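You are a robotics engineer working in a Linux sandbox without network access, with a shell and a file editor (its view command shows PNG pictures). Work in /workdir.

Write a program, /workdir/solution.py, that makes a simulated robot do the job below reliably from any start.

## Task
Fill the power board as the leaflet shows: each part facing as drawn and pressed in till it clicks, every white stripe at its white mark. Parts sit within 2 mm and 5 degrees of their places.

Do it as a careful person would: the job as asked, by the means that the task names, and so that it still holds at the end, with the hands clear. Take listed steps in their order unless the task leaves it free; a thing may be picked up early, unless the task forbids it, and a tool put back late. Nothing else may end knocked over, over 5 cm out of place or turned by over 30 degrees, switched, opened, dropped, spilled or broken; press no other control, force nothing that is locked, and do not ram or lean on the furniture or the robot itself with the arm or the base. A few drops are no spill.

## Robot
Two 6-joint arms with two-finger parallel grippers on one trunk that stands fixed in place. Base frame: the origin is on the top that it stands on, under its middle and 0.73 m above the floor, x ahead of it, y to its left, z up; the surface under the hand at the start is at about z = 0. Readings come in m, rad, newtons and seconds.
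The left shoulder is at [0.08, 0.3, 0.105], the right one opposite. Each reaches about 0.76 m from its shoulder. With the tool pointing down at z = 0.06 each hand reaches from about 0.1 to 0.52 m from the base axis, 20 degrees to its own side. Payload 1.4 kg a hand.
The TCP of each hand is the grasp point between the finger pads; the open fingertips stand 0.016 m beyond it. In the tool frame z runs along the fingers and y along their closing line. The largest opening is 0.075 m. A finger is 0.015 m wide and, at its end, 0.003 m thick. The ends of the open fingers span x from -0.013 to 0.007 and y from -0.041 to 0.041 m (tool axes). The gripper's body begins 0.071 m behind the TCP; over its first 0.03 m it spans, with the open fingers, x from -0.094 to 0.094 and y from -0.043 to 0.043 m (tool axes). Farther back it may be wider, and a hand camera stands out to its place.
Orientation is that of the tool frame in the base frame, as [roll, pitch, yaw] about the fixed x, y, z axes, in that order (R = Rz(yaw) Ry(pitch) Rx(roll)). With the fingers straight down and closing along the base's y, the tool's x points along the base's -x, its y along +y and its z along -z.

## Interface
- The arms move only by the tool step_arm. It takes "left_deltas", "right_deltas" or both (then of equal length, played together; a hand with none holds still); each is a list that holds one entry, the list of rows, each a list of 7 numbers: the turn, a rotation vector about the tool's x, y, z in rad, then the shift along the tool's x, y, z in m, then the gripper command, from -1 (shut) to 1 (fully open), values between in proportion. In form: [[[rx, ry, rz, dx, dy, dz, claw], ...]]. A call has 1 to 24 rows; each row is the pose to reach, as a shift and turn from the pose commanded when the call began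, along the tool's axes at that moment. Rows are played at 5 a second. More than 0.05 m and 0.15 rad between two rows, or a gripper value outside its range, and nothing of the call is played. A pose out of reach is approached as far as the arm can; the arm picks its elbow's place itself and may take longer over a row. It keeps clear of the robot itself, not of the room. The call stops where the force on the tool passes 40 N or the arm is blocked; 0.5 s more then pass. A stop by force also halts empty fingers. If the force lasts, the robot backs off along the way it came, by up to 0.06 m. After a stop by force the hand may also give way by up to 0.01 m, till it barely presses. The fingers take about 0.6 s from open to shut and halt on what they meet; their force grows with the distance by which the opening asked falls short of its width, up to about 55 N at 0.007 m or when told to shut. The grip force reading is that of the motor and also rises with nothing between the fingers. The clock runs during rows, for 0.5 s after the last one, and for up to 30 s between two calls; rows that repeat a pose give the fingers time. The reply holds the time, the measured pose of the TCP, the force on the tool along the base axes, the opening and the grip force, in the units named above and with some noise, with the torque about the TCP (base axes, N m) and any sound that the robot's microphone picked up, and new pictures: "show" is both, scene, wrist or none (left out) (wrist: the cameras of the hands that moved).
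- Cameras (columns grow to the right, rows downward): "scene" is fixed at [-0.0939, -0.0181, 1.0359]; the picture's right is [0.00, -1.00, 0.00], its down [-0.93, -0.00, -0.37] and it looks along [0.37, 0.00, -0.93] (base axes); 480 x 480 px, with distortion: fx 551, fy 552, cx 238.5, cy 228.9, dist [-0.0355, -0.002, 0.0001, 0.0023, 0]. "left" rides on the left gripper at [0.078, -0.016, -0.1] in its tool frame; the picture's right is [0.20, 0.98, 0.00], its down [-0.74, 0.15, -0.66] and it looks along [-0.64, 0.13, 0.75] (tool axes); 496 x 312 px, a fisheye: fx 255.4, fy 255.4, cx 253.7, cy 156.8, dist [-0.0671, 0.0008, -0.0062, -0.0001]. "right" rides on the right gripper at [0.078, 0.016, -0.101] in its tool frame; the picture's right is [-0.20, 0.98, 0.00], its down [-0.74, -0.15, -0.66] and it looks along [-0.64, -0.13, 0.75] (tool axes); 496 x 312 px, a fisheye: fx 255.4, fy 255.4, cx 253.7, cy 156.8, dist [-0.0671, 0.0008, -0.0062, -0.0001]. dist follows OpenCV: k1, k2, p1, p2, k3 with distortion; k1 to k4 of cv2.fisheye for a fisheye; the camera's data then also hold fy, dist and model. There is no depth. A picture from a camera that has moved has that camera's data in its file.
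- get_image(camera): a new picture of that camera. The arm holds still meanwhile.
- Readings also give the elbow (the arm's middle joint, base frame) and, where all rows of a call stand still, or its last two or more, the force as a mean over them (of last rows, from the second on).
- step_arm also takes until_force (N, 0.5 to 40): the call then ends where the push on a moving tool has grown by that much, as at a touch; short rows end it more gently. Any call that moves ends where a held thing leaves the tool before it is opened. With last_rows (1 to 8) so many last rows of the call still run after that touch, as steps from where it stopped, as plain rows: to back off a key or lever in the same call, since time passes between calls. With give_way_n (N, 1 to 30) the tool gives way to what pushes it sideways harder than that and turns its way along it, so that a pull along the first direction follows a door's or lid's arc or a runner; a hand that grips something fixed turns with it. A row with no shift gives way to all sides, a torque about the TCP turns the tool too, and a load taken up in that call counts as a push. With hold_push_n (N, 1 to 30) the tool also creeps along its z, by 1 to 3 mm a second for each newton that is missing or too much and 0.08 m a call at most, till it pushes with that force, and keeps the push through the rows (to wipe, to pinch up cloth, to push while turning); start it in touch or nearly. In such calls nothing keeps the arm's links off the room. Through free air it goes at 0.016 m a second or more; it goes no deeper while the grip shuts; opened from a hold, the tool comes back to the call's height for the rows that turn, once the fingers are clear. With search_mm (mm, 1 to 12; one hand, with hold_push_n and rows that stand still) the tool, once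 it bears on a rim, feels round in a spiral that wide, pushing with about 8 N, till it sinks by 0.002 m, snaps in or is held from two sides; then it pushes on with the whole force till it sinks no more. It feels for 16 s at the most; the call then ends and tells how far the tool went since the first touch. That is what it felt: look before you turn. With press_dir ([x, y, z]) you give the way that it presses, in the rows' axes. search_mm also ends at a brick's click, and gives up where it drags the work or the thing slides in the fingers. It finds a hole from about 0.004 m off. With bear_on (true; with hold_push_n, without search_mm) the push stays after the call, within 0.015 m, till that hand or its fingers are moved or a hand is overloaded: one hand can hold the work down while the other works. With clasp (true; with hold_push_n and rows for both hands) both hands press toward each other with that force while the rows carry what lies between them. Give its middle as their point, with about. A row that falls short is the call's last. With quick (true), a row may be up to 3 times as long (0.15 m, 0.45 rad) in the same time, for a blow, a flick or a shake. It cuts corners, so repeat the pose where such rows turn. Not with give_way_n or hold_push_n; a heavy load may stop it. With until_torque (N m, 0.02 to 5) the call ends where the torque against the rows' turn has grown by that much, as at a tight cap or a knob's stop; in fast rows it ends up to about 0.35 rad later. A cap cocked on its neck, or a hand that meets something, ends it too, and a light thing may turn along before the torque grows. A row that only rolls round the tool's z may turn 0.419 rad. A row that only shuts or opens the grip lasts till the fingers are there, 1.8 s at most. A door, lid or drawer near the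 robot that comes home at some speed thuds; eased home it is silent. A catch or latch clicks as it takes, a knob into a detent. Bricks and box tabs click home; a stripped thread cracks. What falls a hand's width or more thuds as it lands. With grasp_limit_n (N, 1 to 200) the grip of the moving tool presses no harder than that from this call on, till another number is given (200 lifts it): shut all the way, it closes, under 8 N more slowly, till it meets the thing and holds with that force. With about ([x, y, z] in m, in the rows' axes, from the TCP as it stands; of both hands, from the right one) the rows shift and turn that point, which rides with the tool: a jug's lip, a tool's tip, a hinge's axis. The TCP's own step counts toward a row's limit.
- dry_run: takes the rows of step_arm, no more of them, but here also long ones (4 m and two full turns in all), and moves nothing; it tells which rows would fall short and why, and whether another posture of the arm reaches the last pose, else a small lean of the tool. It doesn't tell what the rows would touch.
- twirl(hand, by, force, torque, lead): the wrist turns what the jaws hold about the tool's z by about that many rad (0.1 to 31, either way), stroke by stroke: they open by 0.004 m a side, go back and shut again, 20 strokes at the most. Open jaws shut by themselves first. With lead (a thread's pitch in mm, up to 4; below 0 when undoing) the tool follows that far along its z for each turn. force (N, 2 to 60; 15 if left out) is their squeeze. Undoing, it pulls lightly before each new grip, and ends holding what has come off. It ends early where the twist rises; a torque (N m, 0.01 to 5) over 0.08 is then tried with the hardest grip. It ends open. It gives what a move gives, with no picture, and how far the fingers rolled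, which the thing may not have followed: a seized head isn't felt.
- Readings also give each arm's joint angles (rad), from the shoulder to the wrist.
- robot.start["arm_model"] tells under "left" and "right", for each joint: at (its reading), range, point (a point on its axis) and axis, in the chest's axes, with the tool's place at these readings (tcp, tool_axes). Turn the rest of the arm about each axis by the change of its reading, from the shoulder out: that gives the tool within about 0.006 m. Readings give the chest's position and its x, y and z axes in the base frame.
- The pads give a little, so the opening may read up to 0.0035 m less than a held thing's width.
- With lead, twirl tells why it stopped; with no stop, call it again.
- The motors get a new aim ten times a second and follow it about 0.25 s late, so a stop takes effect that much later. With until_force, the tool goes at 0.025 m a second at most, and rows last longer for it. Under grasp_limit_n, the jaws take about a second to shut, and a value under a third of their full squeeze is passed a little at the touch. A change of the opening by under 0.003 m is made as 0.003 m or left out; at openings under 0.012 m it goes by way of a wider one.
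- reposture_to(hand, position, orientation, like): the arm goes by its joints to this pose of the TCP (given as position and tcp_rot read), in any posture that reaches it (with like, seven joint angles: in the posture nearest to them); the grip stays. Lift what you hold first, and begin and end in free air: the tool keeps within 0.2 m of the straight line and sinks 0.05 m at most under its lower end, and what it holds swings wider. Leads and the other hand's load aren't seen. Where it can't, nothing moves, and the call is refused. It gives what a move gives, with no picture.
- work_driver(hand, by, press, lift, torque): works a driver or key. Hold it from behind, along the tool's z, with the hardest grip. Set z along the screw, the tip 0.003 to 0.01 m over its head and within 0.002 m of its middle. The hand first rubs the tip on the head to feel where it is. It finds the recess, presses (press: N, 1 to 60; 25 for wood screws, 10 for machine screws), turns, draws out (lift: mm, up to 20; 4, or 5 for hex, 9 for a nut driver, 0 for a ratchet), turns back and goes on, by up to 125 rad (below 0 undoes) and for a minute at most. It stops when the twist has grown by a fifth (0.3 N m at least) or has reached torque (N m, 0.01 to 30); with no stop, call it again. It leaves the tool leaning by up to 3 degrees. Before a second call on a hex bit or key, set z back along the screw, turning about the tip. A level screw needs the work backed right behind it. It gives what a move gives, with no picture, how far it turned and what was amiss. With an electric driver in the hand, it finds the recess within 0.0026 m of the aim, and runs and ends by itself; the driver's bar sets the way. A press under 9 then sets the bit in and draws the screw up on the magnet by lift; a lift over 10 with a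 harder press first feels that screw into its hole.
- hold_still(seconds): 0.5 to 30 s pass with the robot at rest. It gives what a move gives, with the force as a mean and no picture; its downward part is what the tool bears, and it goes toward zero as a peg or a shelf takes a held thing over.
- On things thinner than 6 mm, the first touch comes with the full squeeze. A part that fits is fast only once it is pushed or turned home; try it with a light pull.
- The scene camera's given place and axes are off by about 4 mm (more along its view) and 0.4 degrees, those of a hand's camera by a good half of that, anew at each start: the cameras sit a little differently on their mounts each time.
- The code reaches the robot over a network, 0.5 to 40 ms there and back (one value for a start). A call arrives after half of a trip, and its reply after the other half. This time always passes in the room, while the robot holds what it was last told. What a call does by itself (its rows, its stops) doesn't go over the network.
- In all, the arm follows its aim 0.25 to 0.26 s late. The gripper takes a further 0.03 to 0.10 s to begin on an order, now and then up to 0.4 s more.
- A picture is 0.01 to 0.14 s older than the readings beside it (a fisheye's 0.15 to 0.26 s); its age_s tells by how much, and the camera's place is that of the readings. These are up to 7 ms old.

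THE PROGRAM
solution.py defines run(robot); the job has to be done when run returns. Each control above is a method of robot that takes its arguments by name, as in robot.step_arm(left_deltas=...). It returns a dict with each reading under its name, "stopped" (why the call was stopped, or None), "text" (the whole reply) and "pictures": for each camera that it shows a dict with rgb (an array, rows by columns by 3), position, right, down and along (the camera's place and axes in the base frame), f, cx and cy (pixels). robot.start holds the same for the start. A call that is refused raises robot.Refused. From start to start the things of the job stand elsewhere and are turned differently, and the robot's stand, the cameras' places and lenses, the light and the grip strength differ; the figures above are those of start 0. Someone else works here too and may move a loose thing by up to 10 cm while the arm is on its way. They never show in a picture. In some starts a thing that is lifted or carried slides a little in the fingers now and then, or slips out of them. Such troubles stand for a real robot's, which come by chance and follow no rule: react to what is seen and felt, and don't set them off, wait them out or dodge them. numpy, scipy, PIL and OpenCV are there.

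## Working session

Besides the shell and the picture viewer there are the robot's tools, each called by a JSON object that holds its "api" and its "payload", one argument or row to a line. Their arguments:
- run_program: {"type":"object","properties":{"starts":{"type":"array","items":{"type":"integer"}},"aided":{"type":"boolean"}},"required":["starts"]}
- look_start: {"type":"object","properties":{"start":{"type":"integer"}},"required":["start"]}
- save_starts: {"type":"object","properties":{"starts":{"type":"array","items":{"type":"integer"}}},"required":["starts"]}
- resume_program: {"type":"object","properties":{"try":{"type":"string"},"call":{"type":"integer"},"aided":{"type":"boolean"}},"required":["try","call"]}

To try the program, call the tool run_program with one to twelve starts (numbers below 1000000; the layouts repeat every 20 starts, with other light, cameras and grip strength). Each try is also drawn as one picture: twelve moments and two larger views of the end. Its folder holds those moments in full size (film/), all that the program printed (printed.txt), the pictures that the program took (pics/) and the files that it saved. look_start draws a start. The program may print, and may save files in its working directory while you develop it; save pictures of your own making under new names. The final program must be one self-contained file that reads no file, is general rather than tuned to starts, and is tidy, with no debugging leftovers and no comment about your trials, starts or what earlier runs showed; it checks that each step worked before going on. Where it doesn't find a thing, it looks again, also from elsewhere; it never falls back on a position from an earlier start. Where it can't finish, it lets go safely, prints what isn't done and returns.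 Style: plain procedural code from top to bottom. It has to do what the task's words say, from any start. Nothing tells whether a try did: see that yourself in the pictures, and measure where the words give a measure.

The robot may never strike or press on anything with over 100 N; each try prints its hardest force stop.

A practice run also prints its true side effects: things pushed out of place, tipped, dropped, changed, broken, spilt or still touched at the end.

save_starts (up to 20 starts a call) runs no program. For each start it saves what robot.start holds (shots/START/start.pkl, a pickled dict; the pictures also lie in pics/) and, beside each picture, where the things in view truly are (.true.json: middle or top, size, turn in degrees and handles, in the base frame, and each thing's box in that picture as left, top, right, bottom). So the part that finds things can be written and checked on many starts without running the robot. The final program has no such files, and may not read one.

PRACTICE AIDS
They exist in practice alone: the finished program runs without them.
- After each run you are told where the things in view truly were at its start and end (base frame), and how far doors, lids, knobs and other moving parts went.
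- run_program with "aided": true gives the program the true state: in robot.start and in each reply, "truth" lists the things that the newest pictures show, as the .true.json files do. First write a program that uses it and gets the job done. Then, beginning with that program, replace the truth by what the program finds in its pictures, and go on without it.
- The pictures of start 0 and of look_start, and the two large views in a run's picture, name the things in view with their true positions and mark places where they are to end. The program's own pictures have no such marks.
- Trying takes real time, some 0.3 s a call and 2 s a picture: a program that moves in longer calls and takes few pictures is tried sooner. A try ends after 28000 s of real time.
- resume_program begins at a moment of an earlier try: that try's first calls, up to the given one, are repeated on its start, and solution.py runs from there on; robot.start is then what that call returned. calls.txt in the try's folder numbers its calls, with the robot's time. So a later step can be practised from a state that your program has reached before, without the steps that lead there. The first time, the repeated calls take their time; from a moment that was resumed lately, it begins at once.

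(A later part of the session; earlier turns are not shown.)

View /workdir/v/a.png

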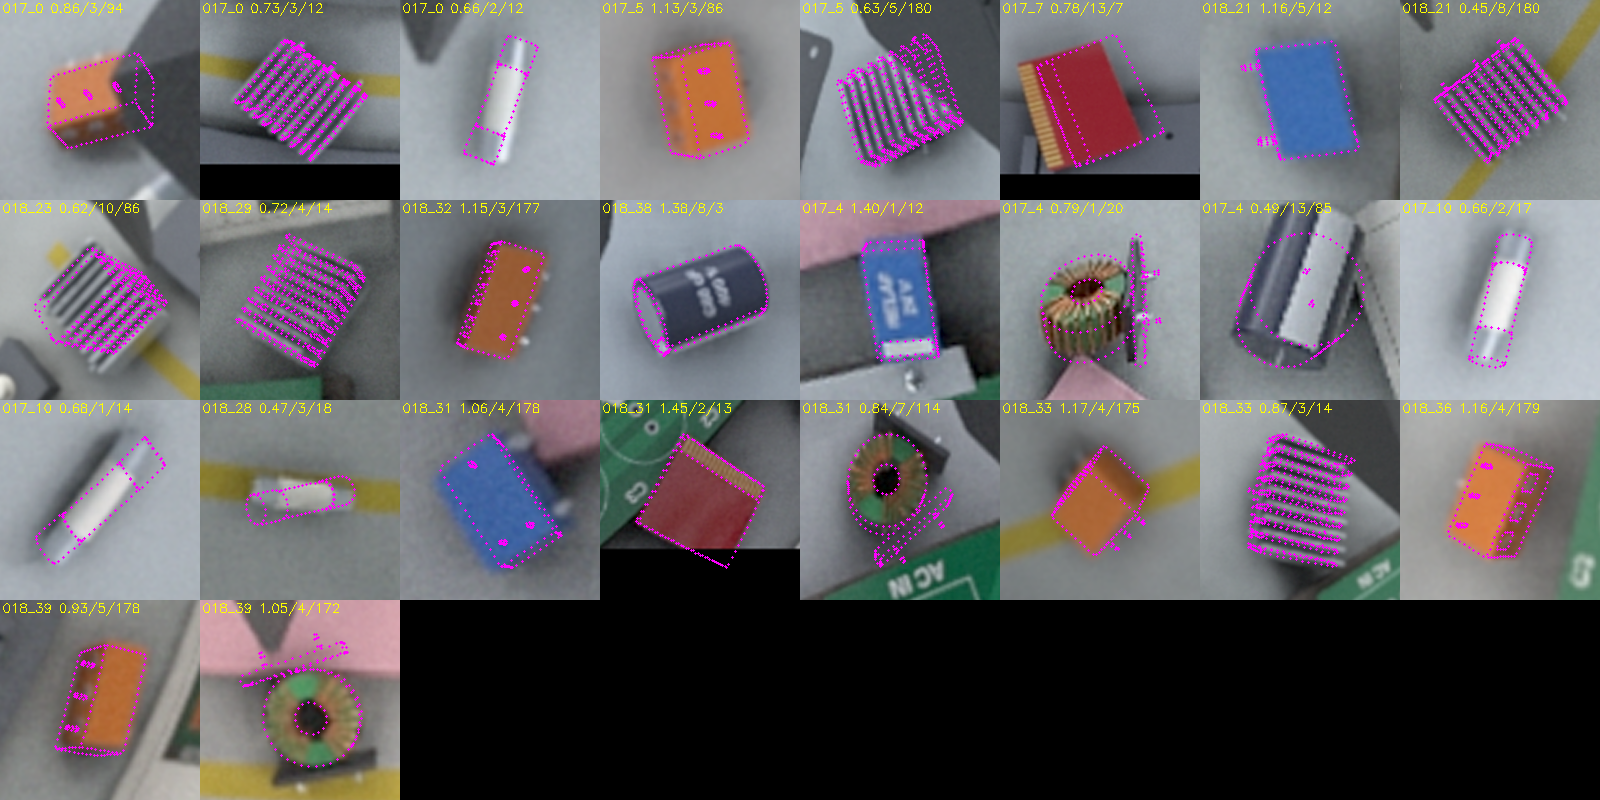

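```bash
cd /workdir && wc -l src/*.py *.py
```

```text
   213 src/00_head.py
   122 src/05_shapes.py
   172 src/10_board.py
   123 src/15_sight.py
   141 src/20_calib.py
   154 src/25_room.py
   227 src/30_motion.py
    62 src/40_things.py
   158 src/45_looking.py
    80 src/47_finding.py
   238 src/50_grasps.py
   238 src/60_handling.py
    48 src/70_job.py
    21 an1.py
    36 ba.py
    44 ba2.py
     3 build.py
    57 cal1.py
    17 cal2.py
    36 cal3.py
    25 cam.py
    23 carve.py
    28 crops.py
   101 dev.py
    99 dev_old.py
    21 dry.py
     9 ed.py
    66 exp_insert.py
    38 fake.py
    24 fitdev.py
    33 fv.py
    60 kin.py
  1976 lib.py
     4 nth.py
    18 obs.py
    45 offl.py
    33 ortho.py
    11 pk.py
    23 plan1.py
     9 plot.py
     8 show.py
    21 sock.py
    34 sol_stub.py
    12 solution.py
    28 t1.py
    27 t10.py
    19 t11.py
    14 t12.py
    21 t13.py
     6 t14.py
     8 t15.py
    24 t16.py
    15 t17.py
    13 t2.py
    14 t3.py
     8 t4.py
    14 t5.py
    17 t6.py
    13 t7.py
    17 t8.py
     7 t9.py
     3 truth.py
  5179 total
```

```bash
cd /workdir && cat src/00_head.py src/05_shapes.py src/10_board.py
```

```text
"""Fills the power board: finds each part, turns it upright from hand to hand and presses it home."""
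from functools import cache
from types import SimpleNamespace as Record

import cv2
import numpy as np
from scipy import ndimage
from scipy.linalg import block_diag
from scipy.spatial import ConvexHull
from scipy.spatial.transform import Rotation

MM = 0.001
HANDS = ("left", "right")
SIDE = {"left": 1, "right": -1}
OTHER = {"left": "right", "right": "left"}
X, Y, Z = np.eye(3)
now = Record(base={hand: np.eye(4) for hand in HANDS})


# ---------------------------------------------------------------- geometry

def turn(vector):
    return cv2.Rodrigues(np.asarray(vector, float))[0]


def turn_vector(R):
    v = np.array([R[2, 1] - R[1, 2], R[0, 2] - R[2, 0], R[1, 0] - R[0, 1]]) / 2
    sine, cosine = np.linalg.norm(v), (np.trace(R) - 1) / 2
    if cosine < -0.95:
        return Rotation.from_matrix(R).as_rotvec()
    return v * np.arctan2(sine, cosine) / max(sine, 1e-12)


def turns(axis, angles):
    """Rotation matrices about one of the axes 0, 1, 2 for an array of angles."""
    i, j = (axis + 1) % 3, (axis + 2) % 3
    R = np.zeros(np.shape(angles) + (3, 3))
    R[..., axis, axis] = 1
    R[..., i, i] = R[..., j, j] = np.cos(angles)
    R[..., j, i] = np.sin(angles)
    R[..., i, j] = -R[..., j, i]
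    return R


def pose(R=np.eye(3), p=(0, 0, 0)):
    R, p = np.asarray(R, float), np.asarray(p, float)
    M = np.zeros(np.broadcast_shapes(R.shape[:-2], p.shape[:-1]) + (4, 4))
    M[..., :3, :3], M[..., :3, 3], M[..., 3, 3] = R, p, 1
    return M


def shift(p):
    return pose(p=p)


def inverse(M):
    R = np.swapaxes(M[..., :3, :3], -1, -2)
    return pose(R, -(R @ M[..., :3, 3:])[..., 0])


def carry(M, points):
    """Points moved by one pose or by each of a stack of poses."""
    moved = np.asarray(points) @ np.swapaxes(M[..., :3, :3], -1, -2)
    return moved + (M[:3, 3] if M.ndim == 2 else M[..., None, :3, 3])


def nudge(v):
    return pose(turn(v[:3]), v[3:])


def gap(A, B):
    """The turn and shift that lead from pose A to pose B, along A's axes."""
    D = inverse(A) @ B
    return np.r_[turn_vector(D[:3, :3]), D[:3, 3]]


def carry_nudge(M):
    """The matrix that takes a small nudge of a frame into the nudge of a pose M that rides on it."""
    R = M[:3, :3].T
    return np.block([[R, np.zeros((3, 3))], [R @ np.cross(np.eye(3), M[:3, 3]).T, R]])


def unit(v):
    v = np.asarray(v, float)
    return v / (np.linalg.norm(v, axis=-1, keepdims=True) + 1e-12)


def frame(z, x):
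    z = unit(z)
    x = unit(x - z * np.sum(x * z, -1, keepdims=True))
    return np.stack(np.broadcast_arrays(x, np.cross(z, x), z), -1)


def grid(*values):
    """Every combination of the values, one array for each argument."""
    return [a.ravel() for a in np.meshgrid(*values, indexing="ij")]


# ---------------------------------------------------------------- arm kinematics

LIMITS = np.array([[-2.583, 3.019], [-1.535, 2.059], [0.035, 3.054], [-1.535, 1.535], [0.035, 3.106], [-2.059, 2.059]])
UPPER_ARM, FOREARM, WRIST, TOOL = 0.264, np.array([0.245, 0, 0.06]), 0.074, np.array([0.044, 0, 0.16626])


def shoulder(hand):
    return np.array([0.06, 0.3 * SIDE[hand], 0.1048])


def links(hand, q):
    """The frames of the six joints and of the tool."""
    s, q = SIDE[hand], np.asarray(q)
    steps = [now.base[hand] @ pose(turns(2, -s * q[..., 0]), shoulder(hand)),
             pose(turns(1, q[..., 1]), [0.02, 0, 0]),
             pose(turns(1, q[..., 2] - np.pi / 2), [0, 0, UPPER_ARM]),
             pose(turns(1, q[..., 3]), FOREARM),
             pose(turns(2, s * (q[..., 4] - np.pi / 2)), [WRIST, 0, 0]),
             pose(turns(1, np.pi / 2) @ turns(2, -s * q[..., 5])),
             shift(TOOL)]
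    frames = steps[:1]
    for step in steps[1:]:
        frames.append(frames[-1] @ step)
    return frames


def tool_pose(hand, q):
    return links(hand, q)[-1]


def joints_for(hand, G):
    """Joint angles for one tool pose or a stack of them; NaN out of reach."""
    s, G = SIDE[hand], inverse(now.base[hand]) @ G
    wrist = G[..., :3, 3] - G[..., :3, :3] @ TOOL - shoulder(hand)
    heading = np.arctan2(wrist[..., 1], wrist[..., 0])
    R = turns(2, -heading) @ G[..., :3, :3]
    pitch, yaw = np.arctan2(-R[..., 2, 2], R[..., 0, 2]), np.arcsin(np.clip(R[..., 1, 2], -1, 1))
    pitch = np.where(pitch < -np.pi / 2, pitch + 2 * np.pi, pitch)
    out = np.hypot(wrist[..., 0], wrist[..., 1]) - 0.02 - WRIST * np.cos(pitch)
    up = wrist[..., 2] + WRIST * np.sin(pitch)
    span = np.hypot(out, up)
    cosine = (span ** 2 + UPPER_ARM ** 2 - FOREARM @ FOREARM) / (2 * span * UPPER_ARM)
    upper = np.arctan2(up, out) + np.arccos(np.where(abs(cosine) < 1, cosine, np.nan))
    fore = np.arctan2(up - UPPER_ARM * np.sin(upper), out - UPPER_ARM * np.cos(upper)) - np.arctan2(FOREARM[2], FOREARM[0])
    rest = np.swapaxes(turns(1, pitch) @ turns(2, yaw) @ turns(1, np.pi / 2), -1, -2) @ R
    roll = np.arctan2(rest[..., 1, 0], rest[..., 0, 0])
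    return np.stack([-s * heading, np.pi / 2 - upper, upper - fore, pitch + fore, np.pi / 2 + s * yaw, -s * roll], -1)


def jacobian(hand, q, at):
    """How the joints turn and shift a frame that rides on the tool, along that frame's axes."""
    s, frames = SIDE[hand], links(hand, q)
    axes = np.array([k * F[:3, i] for F, i, k in zip(frames, (2, 1, 1, 1, 2, 2), (-s, 1, 1, 1, s, -s))])
    arms = at[:3, 3] - np.array([F[:3, 3] for F in frames[:6]])
    return np.r_[(axes @ at[:3, :3]).T, (np.cross(axes, arms) @ at[:3, :3]).T]


# ---------------------------------------------------------------- cameras

def given_place(picture):
    return pose(frame(picture["along"], np.asarray(picture["right"])), picture["position"])


def project(lens, P):
    """Pixels of points that are given in the camera's frame."""
    k, x, y, z = lens["dist"], P[..., 0], P[..., 1], P[..., 2]
    if lens["model"] == "fisheye":
        r = np.hypot(x, y) + 1e-12
        t = np.arctan2(r, z)
        t2 = t * t
        s = np.where(t < 1.25, t * (1 + t2 * (k[0] + t2 * (k[1] + t2 * (k[2] + t2 * k[3])))), 9) / r
        x, y = s * x, s * y
    else:
        z = np.maximum(z, 1e-3)
        x, y = x / z, y / z
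        r2 = np.minimum(x * x + y * y, 2)
        s = 1 + r2 * (k[0] + r2 * (k[1] + r2 * k[4]))
        x, y = x * s + 2 * k[2] * x * y + k[3] * (r2 + 2 * x * x), y * s + k[2] * (r2 + 2 * y * y) + 2 * k[3] * x * y
    return np.stack([lens["cx"] + lens["f"] * x, lens["cy"] + lens["fy"] * y], -1)


def rays(lens, pixels):
    """Unit directions, in the camera's frame, in which the pixels look."""
    k = lens["dist"]
    x, y = (pixels[..., 0] - lens["cx"]) / lens["f"], (pixels[..., 1] - lens["cy"]) / lens["fy"]
    d = t = np.hypot(x, y) + 1e-12
    for _ in range(8):
        t2 = np.minimum(t * t, 1.8)
        t = d / (1 + t2 * (k[0] + t2 * (k[1] + (t2 * (k[2] + t2 * k[3]) if lens["model"] == "fisheye" else 0))))
    if lens["model"] != "fisheye":
        t = np.arctan(t)
    return np.stack([np.sin(t) * x / d, np.sin(t) * y / d, np.cos(t)], -1)


def pixel_jacobian(lens, P):
    """How the pixels of points in the camera's frame change as the points move."""
    here = project(lens, P)
    return np.stack([(project(lens, P + 1e-6 * axis) - here) / 1e-6 for axis in np.eye(3)], -1)


def motion_jacobian(points):
    """How points move under a small turn and shift of their frame."""
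    J = np.zeros(points.shape + (6,))
    for i, axis in enumerate(np.eye(3)):
        J[..., i], J[..., 3 + i] = np.cross(axis, points), axis
    return J


def sample(image, pixels, how=cv2.INTER_LINEAR):
    """The image's values at an array of pixels; zero outside."""
    flat = np.asarray(pixels, np.float32).reshape(-1, 2)
    padded = np.zeros((len(flat) // 512 + 1, 512, 2), np.float32)
    padded.reshape(-1, 2)[:len(flat)] = flat
    values = cv2.remap(image, padded, None, how).reshape((-1,) + image.shape[2:])
    return values[:len(flat)].reshape(pixels.shape[:-1] + image.shape[2:])


# ---------------------------------------------------------------- the parts (mm; they stand as on the board, front toward -x)

# Each paint's mean and spread of log(red / green), log(blue / green) and log(green / the bench's grey).
PAINTS = {"blue": (-0.44, 0.5, -0.65, 0.17, 0.13, 0.3), "navy": (-0.03, 0.19, -1.05, 0.05, 0.08, 0.4), "orange": (0.64, -0.66, -0.55, 0.12, 0.22, 0.28),
          "red": (0.95, 0.06, -1.1, 0.3, 0.08, 0.35), "yellow": (0.17, -0.92, -0.2, 0.05, 0.25, 0.3), "gold": (0.36, -0.4, -0.3, 0.15, 0.18, 0.28),
          "winding": (0.15, -0.35, -0.85, 0.32, 0.15, 0.4), "black": (0, 0.03, -1.3, 0.04, 0.06, 0.4), "white": (-0.01, 0.02, 0, 0.04, 0.06, 0.3),
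          "cream": (0.03, -0.045, 0.12, 0.02, 0.025, 0.25), "metal": (-0.015, 0.03, -0.3, 0.03, 0.04, 0.42),
          "pink": (0.3, 0.1, -0.2, 0.06, 0.05, 0.25), "slate": (-0.01, 0.08, -0.7, 0.03, 0.04, 0.25)}


def box(paint, xs, ys, zs):
    return paint, np.stack(grid(xs, ys, zs), -1)


def rod(paint, axis, middle, radius, ends, sides=16, arc=(0, 360)):
    """A round bar, or a slice of one, along an axis; middle holds its other two coordinates."""
    angle, along = grid(np.radians(np.linspace(*arc, sides + 1)), ends)
    return paint, np.insert(np.stack([np.cos(angle), np.sin(angle)], -1) * radius + middle, axis, along, 1)


def pins(*places):
    return [rod("metal", 2, place, 0.65, (-5, 0), 4) for place in places]


def rounded_box(paint, xs, ys, zs, radius):
    inner = box(paint, *[(low + radius, high - radius) for low, high in (xs, ys, zs)])[1]
    return paint, (inner[:, None] + radius * unit(np.stack(grid(*[(-1, 0, 1)] * 3), -1))).reshape(-1, 3)


SHAPES = {
    "fuse": [rod("cream", 1, (0, 5), 4.8, (-10, 10)), rod("metal", 1, (0, 5), 5.15, (-19, -10)), rod("metal", 1, (0, 5), 5.15, (10, 19))],
    "relay": [box("blue", (-8, 8), (-14.5, 14.5), (0, 22)), box("white", (-7, 7), (9.5, 13.3), (21, 22.2)), *pins((4, 10), (-4, 10), (0, -10))],
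    "terminal block": [box("orange", (-8, 8), (-16, 16), (0, 20)), *pins((3, -10.16), (3, 0), (3, 10.16)),
                       *[rod("metal", 2, (2, y), 2.8, (19, 20.3), 8) for y in (-10.16, 0, 10.16)],
                       *[box("black", (-8.2, -7), (y - 3, y + 3), (4, 11)) for y in (-10.16, 0, 10.16)]],
    "choke": [box("black", (-9, 9), (-16, 16), (0, 3)), rod("winding", 0, (0, 18.3), 14.6, (-6, 6), 20), rod("black", 0, (0, 18.3), 5, (-6.1, 6.1), 8), *pins((0, 9), (0, -9))],
    "transformer": [box("black", (-16, 16), (-21, 21), (0, 5)), box("black", (-8, 8), (-21, 21), (5, 38)),
                    rounded_box("yellow", (-15, 15), (-14.5, 14.5), (9, 32), 4), box("white", (-16.2, -12), (-4, 4), (0.5, 5.2)),
                    *pins((11, 7), (11, -7), (-11, 14), (-11, -14))],
    "control card": [box("red", (-0.8, 0.8), (-27, 27), (0, 40)), box("gold", (-1, 1), (-26, 26), (0.2, 7)),
                     box("metal", (-10, -0.8), (-17, 17), (13, 35))],
    "rectifier": [box("metal", (-8, -4), (-25, 25), (0, 40)), box("black", (-13, -8), (-15, 15), (1, 25)), *pins((6, 18), (6, -18), (-9, 0)),
                  *[box("metal", (-4, 13), (y - 0.8, y + 0.8), (0, 40)) for y in np.linspace(-24.2, 24.2, 9)]],
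    "capacitor": [rod("navy", 2, (0, 0), 17.5, (0, 50), 24), rod("white", 2, (0, 0), 17.7, (1, 49.5), 4, (156, 204)),
                  rod("metal", 2, (0, 0), 13.5, (49, 50.2), 20), box("white", (-17.3, -11), (-6, 6), (49, 50.4)), *pins((5, 0), (-5, 0))],
    "pink pad": [box("pink", (-105, 105), (-60, 60), (0, 12))],
    "grey pad": [box("slate", (-105, 105), (-60, 60), (0, 12))],
}


def solid(points):
    """The planes of a convex solid, its faces as triangles with their normals, and its edges with the normals beside them."""
    hull = ConvexHull(points)
    normals, edges = hull.equations[:, :3], []
    for face, (corners, neighbours) in enumerate(zip(hull.simplices, hull.neighbors)):
        edges += [[*points[np.delete(corners, k)], normals[face], normals[beside]] for k, beside in enumerate(neighbours)
                  if beside > face and normals[face] @ normals[beside] < 0.9999]
    return np.unique(hull.equations.round(7), axis=0), points[hull.simplices], normals, np.array(edges)


def hidden(model, points, eye):
    """Which points the part itself hides from the eye."""
    inside, pace = model.planes[:, :3] @ points.T + model.planes[:, 3:] + 0.00006, model.planes[:, :3] @ (eye - points).T + 1e-12
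    enter = np.maximum.reduceat(np.where(pace < 0, -inside / pace, 0), model.starts)
    leave = np.minimum.reduceat(np.where(pace > 0, -inside / pace, 1), model.starts)
    return (enter < leave).any(0)


def paints_along(model, M, lines):
    """The paint that each line of sight meets on the part at the pose M (camera's frame), -1 for none, and how far away."""
    inside, pace = model.planes[:, :3] @ inverse(M)[:3, 3:] + model.planes[:, 3:], model.planes[:, :3] @ (lines @ M[:3, :3]).T + 1e-12
    enter = np.maximum.reduceat(np.where(pace < 0, -inside / pace, 0), model.starts)
    ranges = np.where(enter < np.minimum.reduceat(np.where(pace > 0, -inside / pace, 9), model.starts), enter, 9)
    return np.where(ranges.min(0) < 9, model.paints[ranges.argmin(0)], -1), ranges.min(0)


def showing_edges(model, eye):
    """Which edge points show from the eye: those of the outline and of sharp bends."""
    facing = np.einsum("nkd,nd->nk", model.beside, unit(eye - model.edge)) > 0
    return ((facing[:, 0] != facing[:, 1]) | (facing.all(1) & model.sharp)) & ~hidden(model, model.edge, eye)


def sphere_points(count):
    k = np.arange(count) + 0.5
    z, angle = 1 - 2 * k / count, k * 2.39996
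    return np.stack([np.sqrt(1 - z * z) * np.cos(angle), np.sqrt(1 - z * z) * np.sin(angle), z], -1)


SIGHT_LINES = sphere_points(150)


@cache
def model_of(kind):
    """Points on the part's skin and edges, and how much of each shows from every side."""
    chance, planes, skin, edge = np.random.default_rng(0), [], [], []
    corners = np.concatenate([points for _, points in SHAPES[kind]]) * MM
    low, high = corners.min(0), corners.max(0)
    size = np.linalg.norm(high - low)
    for paint, points in SHAPES[kind]:
        faces, triangles, normals, edges = solid(points * MM)
        planes.append(faces)
        areas = np.linalg.norm(np.cross(triangles[:, 1] - triangles[:, 0], triangles[:, 2] - triangles[:, 0]), axis=1) / 2
        count = int(np.clip(220 * areas.sum() / size ** 2, 12, 1500 / len(SHAPES[kind])))
        k = np.searchsorted(np.cumsum(areas), (np.arange(count) + 0.5) / count * areas.sum())
        spots = np.einsum("nk,nkd->nd", chance.dirichlet([1.5] * 3, count), triangles[k])
        skin += [[*spot, *normal, areas.sum() / count, list(PAINTS).index(paint)] for spot, normal in zip(spots, normals[k])]
        for a, b, one, other in edges:
            length = np.linalg.norm(b - a)
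            count = int(length / size * 22 + 0.7)
            edge += [[*a + (b - a) * (i + 0.5) / count, *unit(b - a), *one, *other, length / count] for i in range(count)]
    skin, edge = np.array(skin), np.array(edge)
    model = Record(kind=kind, corners=corners, low=low, high=high, middle=(low + high) / 2, size=size, planes=np.concatenate(planes),
                   starts=np.cumsum([0] + [len(p) for p in planes[:-1]]), skin=skin[:, :3], paint=skin[:, 7].astype(int), edge=edge[:, :3],
                   along=edge[:, 3:6], beside=edge[:, 6:12].reshape(-1, 2, 3), sharp=(edge[:, 6:9] * edge[:, 9:12]).sum(1) < 0.5)
    model.paints = np.array([list(PAINTS).index(paint) for paint, _ in SHAPES[kind]])
    eyes = model.middle + 0.2 * SIGHT_LINES
    model.skin_shown = np.array([skin[:, 6] * (skin[:, 3:6] @ line).clip(0) * ~hidden(model, model.skin, eye) for line, eye in zip(SIGHT_LINES, eyes)])
    model.edge_shown = np.array([edge[:, 12] * np.linalg.norm(np.cross(model.along, line), axis=1) * showing_edges(model, eye)
                                 for line, eye in zip(SIGHT_LINES, eyes)])
    return model


# ---------------------------------------------------------------- the board's print (mm; x away from the robot, y to the left)

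BOARD_TOP = 0.021
HOLES = [(54, 83), (44, 83), (54, 38), (44, 38), (54, -7), (44, -7), (55, -54), (55, -90), (40, -72), (7, 82), (7, 68),
         (-15, 89), (-15, 61), (-2, 17), (-2, -1), (-49, 97), (-57, 97), (-53, 77), (-49, 54), (-57, 54), (-53, 34),
         (-52, -67.8), (-52, -78), (-52, -88.1)]
OUTLINES = [(49, -72, 14.8, 25.8), (-4, 75, 16.8, 21.8), (-2, 8, 9.8, 16.8), (-53, 87, 8.8, 15.3), (-53, 44, 8.8, 15.3),
            (-55, -78, 8.8, 16.8)]
WHITE_BARS = [(-23.5, 75, 2.1, 5), (-53, 105, 9, 1.9), (-53, 62, 9, 1.9)]
CIRCLES = [(49, 83), (49, 38), (49, -7)]
TRACKS = [(7.6, [(55, 95), (55, -54)]), (7.6, [(43, 95), (43, -30), (36, -40), (36, -72)]), (4.6, [(43, 82), (7, 82)]),
          (4.6, [(7, 68), (7, 40), (-2, 30), (-2, 17)]), (4.6, [(-2, -1), (-2, -20), (6, -26), (43, -26)]),
          (3.8, [(-15, 89), (-26, 97), (-49, 97)]), (3.8, [(-15, 61), (-26, 54), (-49, 54)]),
          (4.6, [(-53, 77), (-34, 68), (-34, 8)]), (4.6, [(-53, 34), (-53, 22), (-61, 12), (-61, 8)]),
          (4.6, [(-34, -34), (-34, -70), (-42, -78), (-52, -78)]), (4.6, [(-61, -34), (-61, -50), (-52, -58), (-52, -68)])]
SMALL_CHIPS = [(16, -40 - 7 * i) for i in range(8)] + [(-2 - 5 * i, 36) for i in range(3)]
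LETTERS = [(69, 103, 4), (69, 60, 4.3), (69, 15, 4.3), (67, -38, 6.8), (-16, 46, 4), (-17, 8, 4), (-20, -66, 9), (-28, -39, 4),
           (-68, -39, 4), (-67, 87, 4.5), (-67, 44, 4.5), (-69, -78, 9.5)]
PRINT_SPAN, PRINT_STEP = np.array([90, 130]), 0.5


def draw_print():
    """The board from above, as a colour picture."""
    fine = 4
    scale = fine / PRINT_STEP
    image = np.full((int(2 * PRINT_SPAN[0] * scale), int(2 * PRINT_SPAN[1] * scale), 3), 95, np.uint8)

    def at(points):
        return np.round(((PRINT_SPAN - np.array(points, float))[:, ::-1] * scale + (fine - 1) / 2) * 16).astype(np.int32)

    def fill(points, colour):
        cv2.fillPoly(image, [at(points)], colour, shift=4)

    def rectangle(x, y, dx, dy):
        return [(x - dx, y - dy), (x - dx, y + dy), (x + dx, y + dy), (x + dx, y - dy)]

    def arc(x, y, r, half=np.pi):
        return [(x - r * np.cos(a), y + r * np.sin(a)) for a in np.linspace(-half, half, 60)]

    def stroke(points, closed, colour, width):
        cv2.polylines(image, [at(points)], closed, colour, int(width * scale), shift=4)

    white = (205, 210, 205)
    fill(rectangle(0, 0, 75, 110), (38, 88, 58))
    for width, points in TRACKS:
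        stroke(points, False, (46, 114, 74), width)
    fill(rectangle(49, 97.2, 12, 2.2), (38, 88, 58))
    for x, y, dx, dy in OUTLINES:
        stroke(rectangle(x, y, dx, dy), True, white, 0.6)
    for bar in WHITE_BARS:
        fill(rectangle(*bar), white)
    for x, y in CIRCLES:
        stroke(arc(x, y, 18.3), True, white, 0.5)
        fill(arc(x, y, 23.5, 0.42) + arc(x, y, 11, 0.42)[::-1], white)
    for x, y in SMALL_CHIPS:
        fill(rectangle(x, y, 0.9, 1.7), (30, 36, 32))
    for x, y, dy in LETTERS:
        fill(rectangle(x, y, 2.4, dy), (120, 150, 130))
    for x, y in HOLES:
        fill(arc(x, y, 2.9), (175, 178, 175))
        fill(arc(x, y, 1.45), (25, 25, 25))
    for side in (-1, 1):
        fill(rectangle(0, side * 114, 60, 6.5), (120, 124, 130))
    fill(rectangle(-8, -66, 5, 31), (190, 186, 170))
    return cv2.resize(image, None, fx=1 / fine, fy=1 / fine, interpolation=cv2.INTER_AREA).astype(np.float32)


def print_marks():
    """Middle and half width of the places of the print that are matched in pictures."""
    corners = [(x + i * dx, y + j * dy) for x, y, dx, dy in OUTLINES for i in (-1, 1) for j in (-1, 1) if y + j * dy < 100]
    wedges = [(x - r, y + j * w) for x, y in CIRCLES for r, w in ((21.5, 9), (12, 4)) for j in (-1, 1)]
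    crossings = [(x + 6 * i, y + 17.5 * j) for x, y in CIRCLES for i in (-1, 1) for j in (-1, 1)]
    others = [(-23.5, 75), (7, 40), (-2, -20), (-34, 68), (-34, 54), (-42, -76), (-60, -50), (16, -47), (16, -75), (-7, 36)]
    return [(x, y, 4) for x, y in HOLES + corners + wedges] + [(x, y, 6) for x, y in crossings + others]


PRINT, MARKS = draw_print(), print_marks()
PRINT_GREY = PRINT[..., :2].mean(-1)


def from_above(lens, image, camera, span, step):
    """The image as it lies on the plane z = 0 of the frame in which the camera's pose is given."""
    rows, columns = np.round(2 * np.array(span) / step).astype(int)
    xs, ys = np.meshgrid(*[top - step * (4 * np.arange(-1, n // 4 + 2) + 1.5) for top, n in zip(span, (rows, columns))], indexing="ij")
    pixels = project(lens, carry(inverse(camera), np.stack([xs, ys, 0 * xs], -1).reshape(-1, 3) * MM)).reshape(xs.shape + (2,))
    return cv2.remap(image, cv2.resize(pixels.astype(np.float32), None, fx=4, fy=4)[4:rows + 4, 4:columns + 4], None, cv2.INTER_LINEAR)


def greenness(rgb):
    return np.clip((rgb[..., 1] - np.maximum(rgb[..., 0], rgb[..., 2])) / (rgb[..., 1] + 10), -0.05, 0.3)


def print_search(view, camera, reach, headings, heights):
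    """The camera's pose over the board at which the green of the picture best matches the board, and that match."""
    wanted = cv2.resize(greenness(PRINT), None, fx=0.25, fy=0.25, interpolation=cv2.INTER_AREA)
    green, best = cv2.GaussianBlur(greenness(view.rgb), (0, 0), 0.7), (-1, camera)
    for heading, height in zip(*grid(headings, heights)):
        trial = pose(turn(heading * Z), height * Z) @ camera
        match = cv2.matchTemplate(from_above(view.lens, green, trial, PRINT_SPAN + reach, 2), wanted, cv2.TM_CCOEFF_NORMED)
        if match.max() > best[0]:
            cell = np.unravel_index(match.argmax(), match.shape)
            best = match.max(), shift(np.r_[2 * np.array(cell) - reach, 0] * MM) @ trial
    return best


def print_matches(view, camera, reach):
    """Marks of the print that are found within reach (mm) of where they are expected: points, pixels, quality."""
    above = from_above(view.lens, view.grey, camera, PRINT_SPAN, PRINT_STEP)
    free = from_above(view.lens, view.free, camera, PRINT_SPAN, PRINT_STEP)
    w, found = int(reach / PRINT_STEP), []
    for x, y, half in MARKS:
        r, c, h = *np.round((PRINT_SPAN - (x, y)) / PRINT_STEP).astype(int), int(half / PRINT_STEP)
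        point = np.r_[PRINT_SPAN - np.array([r, c]) * PRINT_STEP, 0] * MM
        line = camera[:3, 3] - point
        grain = np.linalg.norm(line) / view.lens["f"] / (PRINT_STEP * MM) / np.sqrt(max(unit(line)[2], 0.01))
        if min(r, c) < h + w or free[r - h:r + h + 1, c - h:c + h + 1].min() < 0.9 or grain > 6:
            continue
        patch = cv2.GaussianBlur(PRINT_GREY[r - h - 6:r + h + 7, c - h - 6:c + h + 7], (0, 0), 0.65 * grain)[6:-6, 6:-6]
        match = cv2.matchTemplate(above[r - h - w:r + h + w + 1, c - h - w:c + h + w + 1], patch, cv2.TM_CCOEFF_NORMED)
        i, j = np.unravel_index(match.argmax(), match.shape)
        if match[i, j] > 0.75 and 0 < i < match.shape[0] - 1 and 0 < j < match.shape[1] - 1:
            off = np.array([i - w + peak(*match[i - 1:i + 2, j]), j - w + peak(*match[i, j - 1:j + 2]), 0])
            found.append([*point, *project(view.lens, carry(inverse(camera), point - off * PRINT_STEP * MM)), match[i, j]])
    found = np.array(found).reshape(-1, 6)
    return found[:, :3], found[:, 3:5], found[:, 5]


def peak(before, at, after):
    """Where the top of a parabola through three values lies."""
    return (before - after) / (2 * (before + after - 2 * at) - 1e-9)


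def fit_camera(lens, camera, spread, points, pixels, quality):
    """The camera's pose from matched points and an expected pose; the points' information, their pull and their number."""
    fitted, trust = camera, np.linalg.inv(spread)
    noise = 0.12 + 1.2 * (1 - quality)
    for tolerance in (1000, 30, 12, 8, 5, 3, 2, 2, 2):
        seen = carry(inverse(fitted), points)
        miss = (pixels - project(lens, seen)) / noise[:, None]
        weight = 1 / (1 + (miss ** 2).sum(1) / tolerance ** 2) ** 2
        J = -pixel_jacobian(lens, seen) @ motion_jacobian(seen) / noise[:, None, None]
        told = np.einsum("n,nai,naj->ij", weight, J, J)
        pull = np.einsum("n,nai,na->i", weight, J, miss)
        fitted = fitted @ nudge(np.linalg.solve(told + trust, pull + trust @ gap(fitted, camera)))
    return fitted, told, trust @ gap(camera, fitted), int((weight > 0.3).sum())


def register(view, camera, spread):
    """Fits the camera's pose over the board to the print, from an expected pose with the given covariance."""
    J = motion_jacobian(inverse(camera)[:3, 3])
    doubt = np.sqrt(np.trace(J @ spread @ J.T)) / MM
    best, starts, reaches, leeway = (camera, np.zeros((6, 6)), np.zeros(6), 0), [camera], (3.5, 1.5), spread
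    if (from_above(view.lens, greenness(view.rgb), camera, PRINT_SPAN, 4) > 0.12).mean() < (0.15 if doubt > 4 else 0.02):
        return best
    if doubt > 4:
        reach = 2 * int(min(doubt + 4, 25))
        found = print_search(view, camera, reach, np.arange(-2, 3) * reach / 1200, np.array([-1, 0, 1]) * reach / 4000)[1]
        around = np.array([(0, 0, 0), (1, 1, 0), (-1, -1, 0), (1, -1, 0), (-1, 1, 0)]) * 0.006
        starts = [shift(step) @ start for step in around for start in (found, camera)]
        reaches, leeway = (6, 4, 2.5, 1.5), np.diag([0.06] * 3 + [0.02] * 3) ** 2
    for start in starts:
        result = (start,)
        for reach in reaches:
            result = fit_camera(view.lens, start, leeway, *print_matches(view, result[0], reach))
        miss = gap(camera, result[0])
        if result[3] > best[3] and miss @ np.linalg.solve(spread, miss) < 150 and (doubt <= 4 or result[3] >= 18):
            best = result
        if best[3] >= 30:
            break
    return best
```

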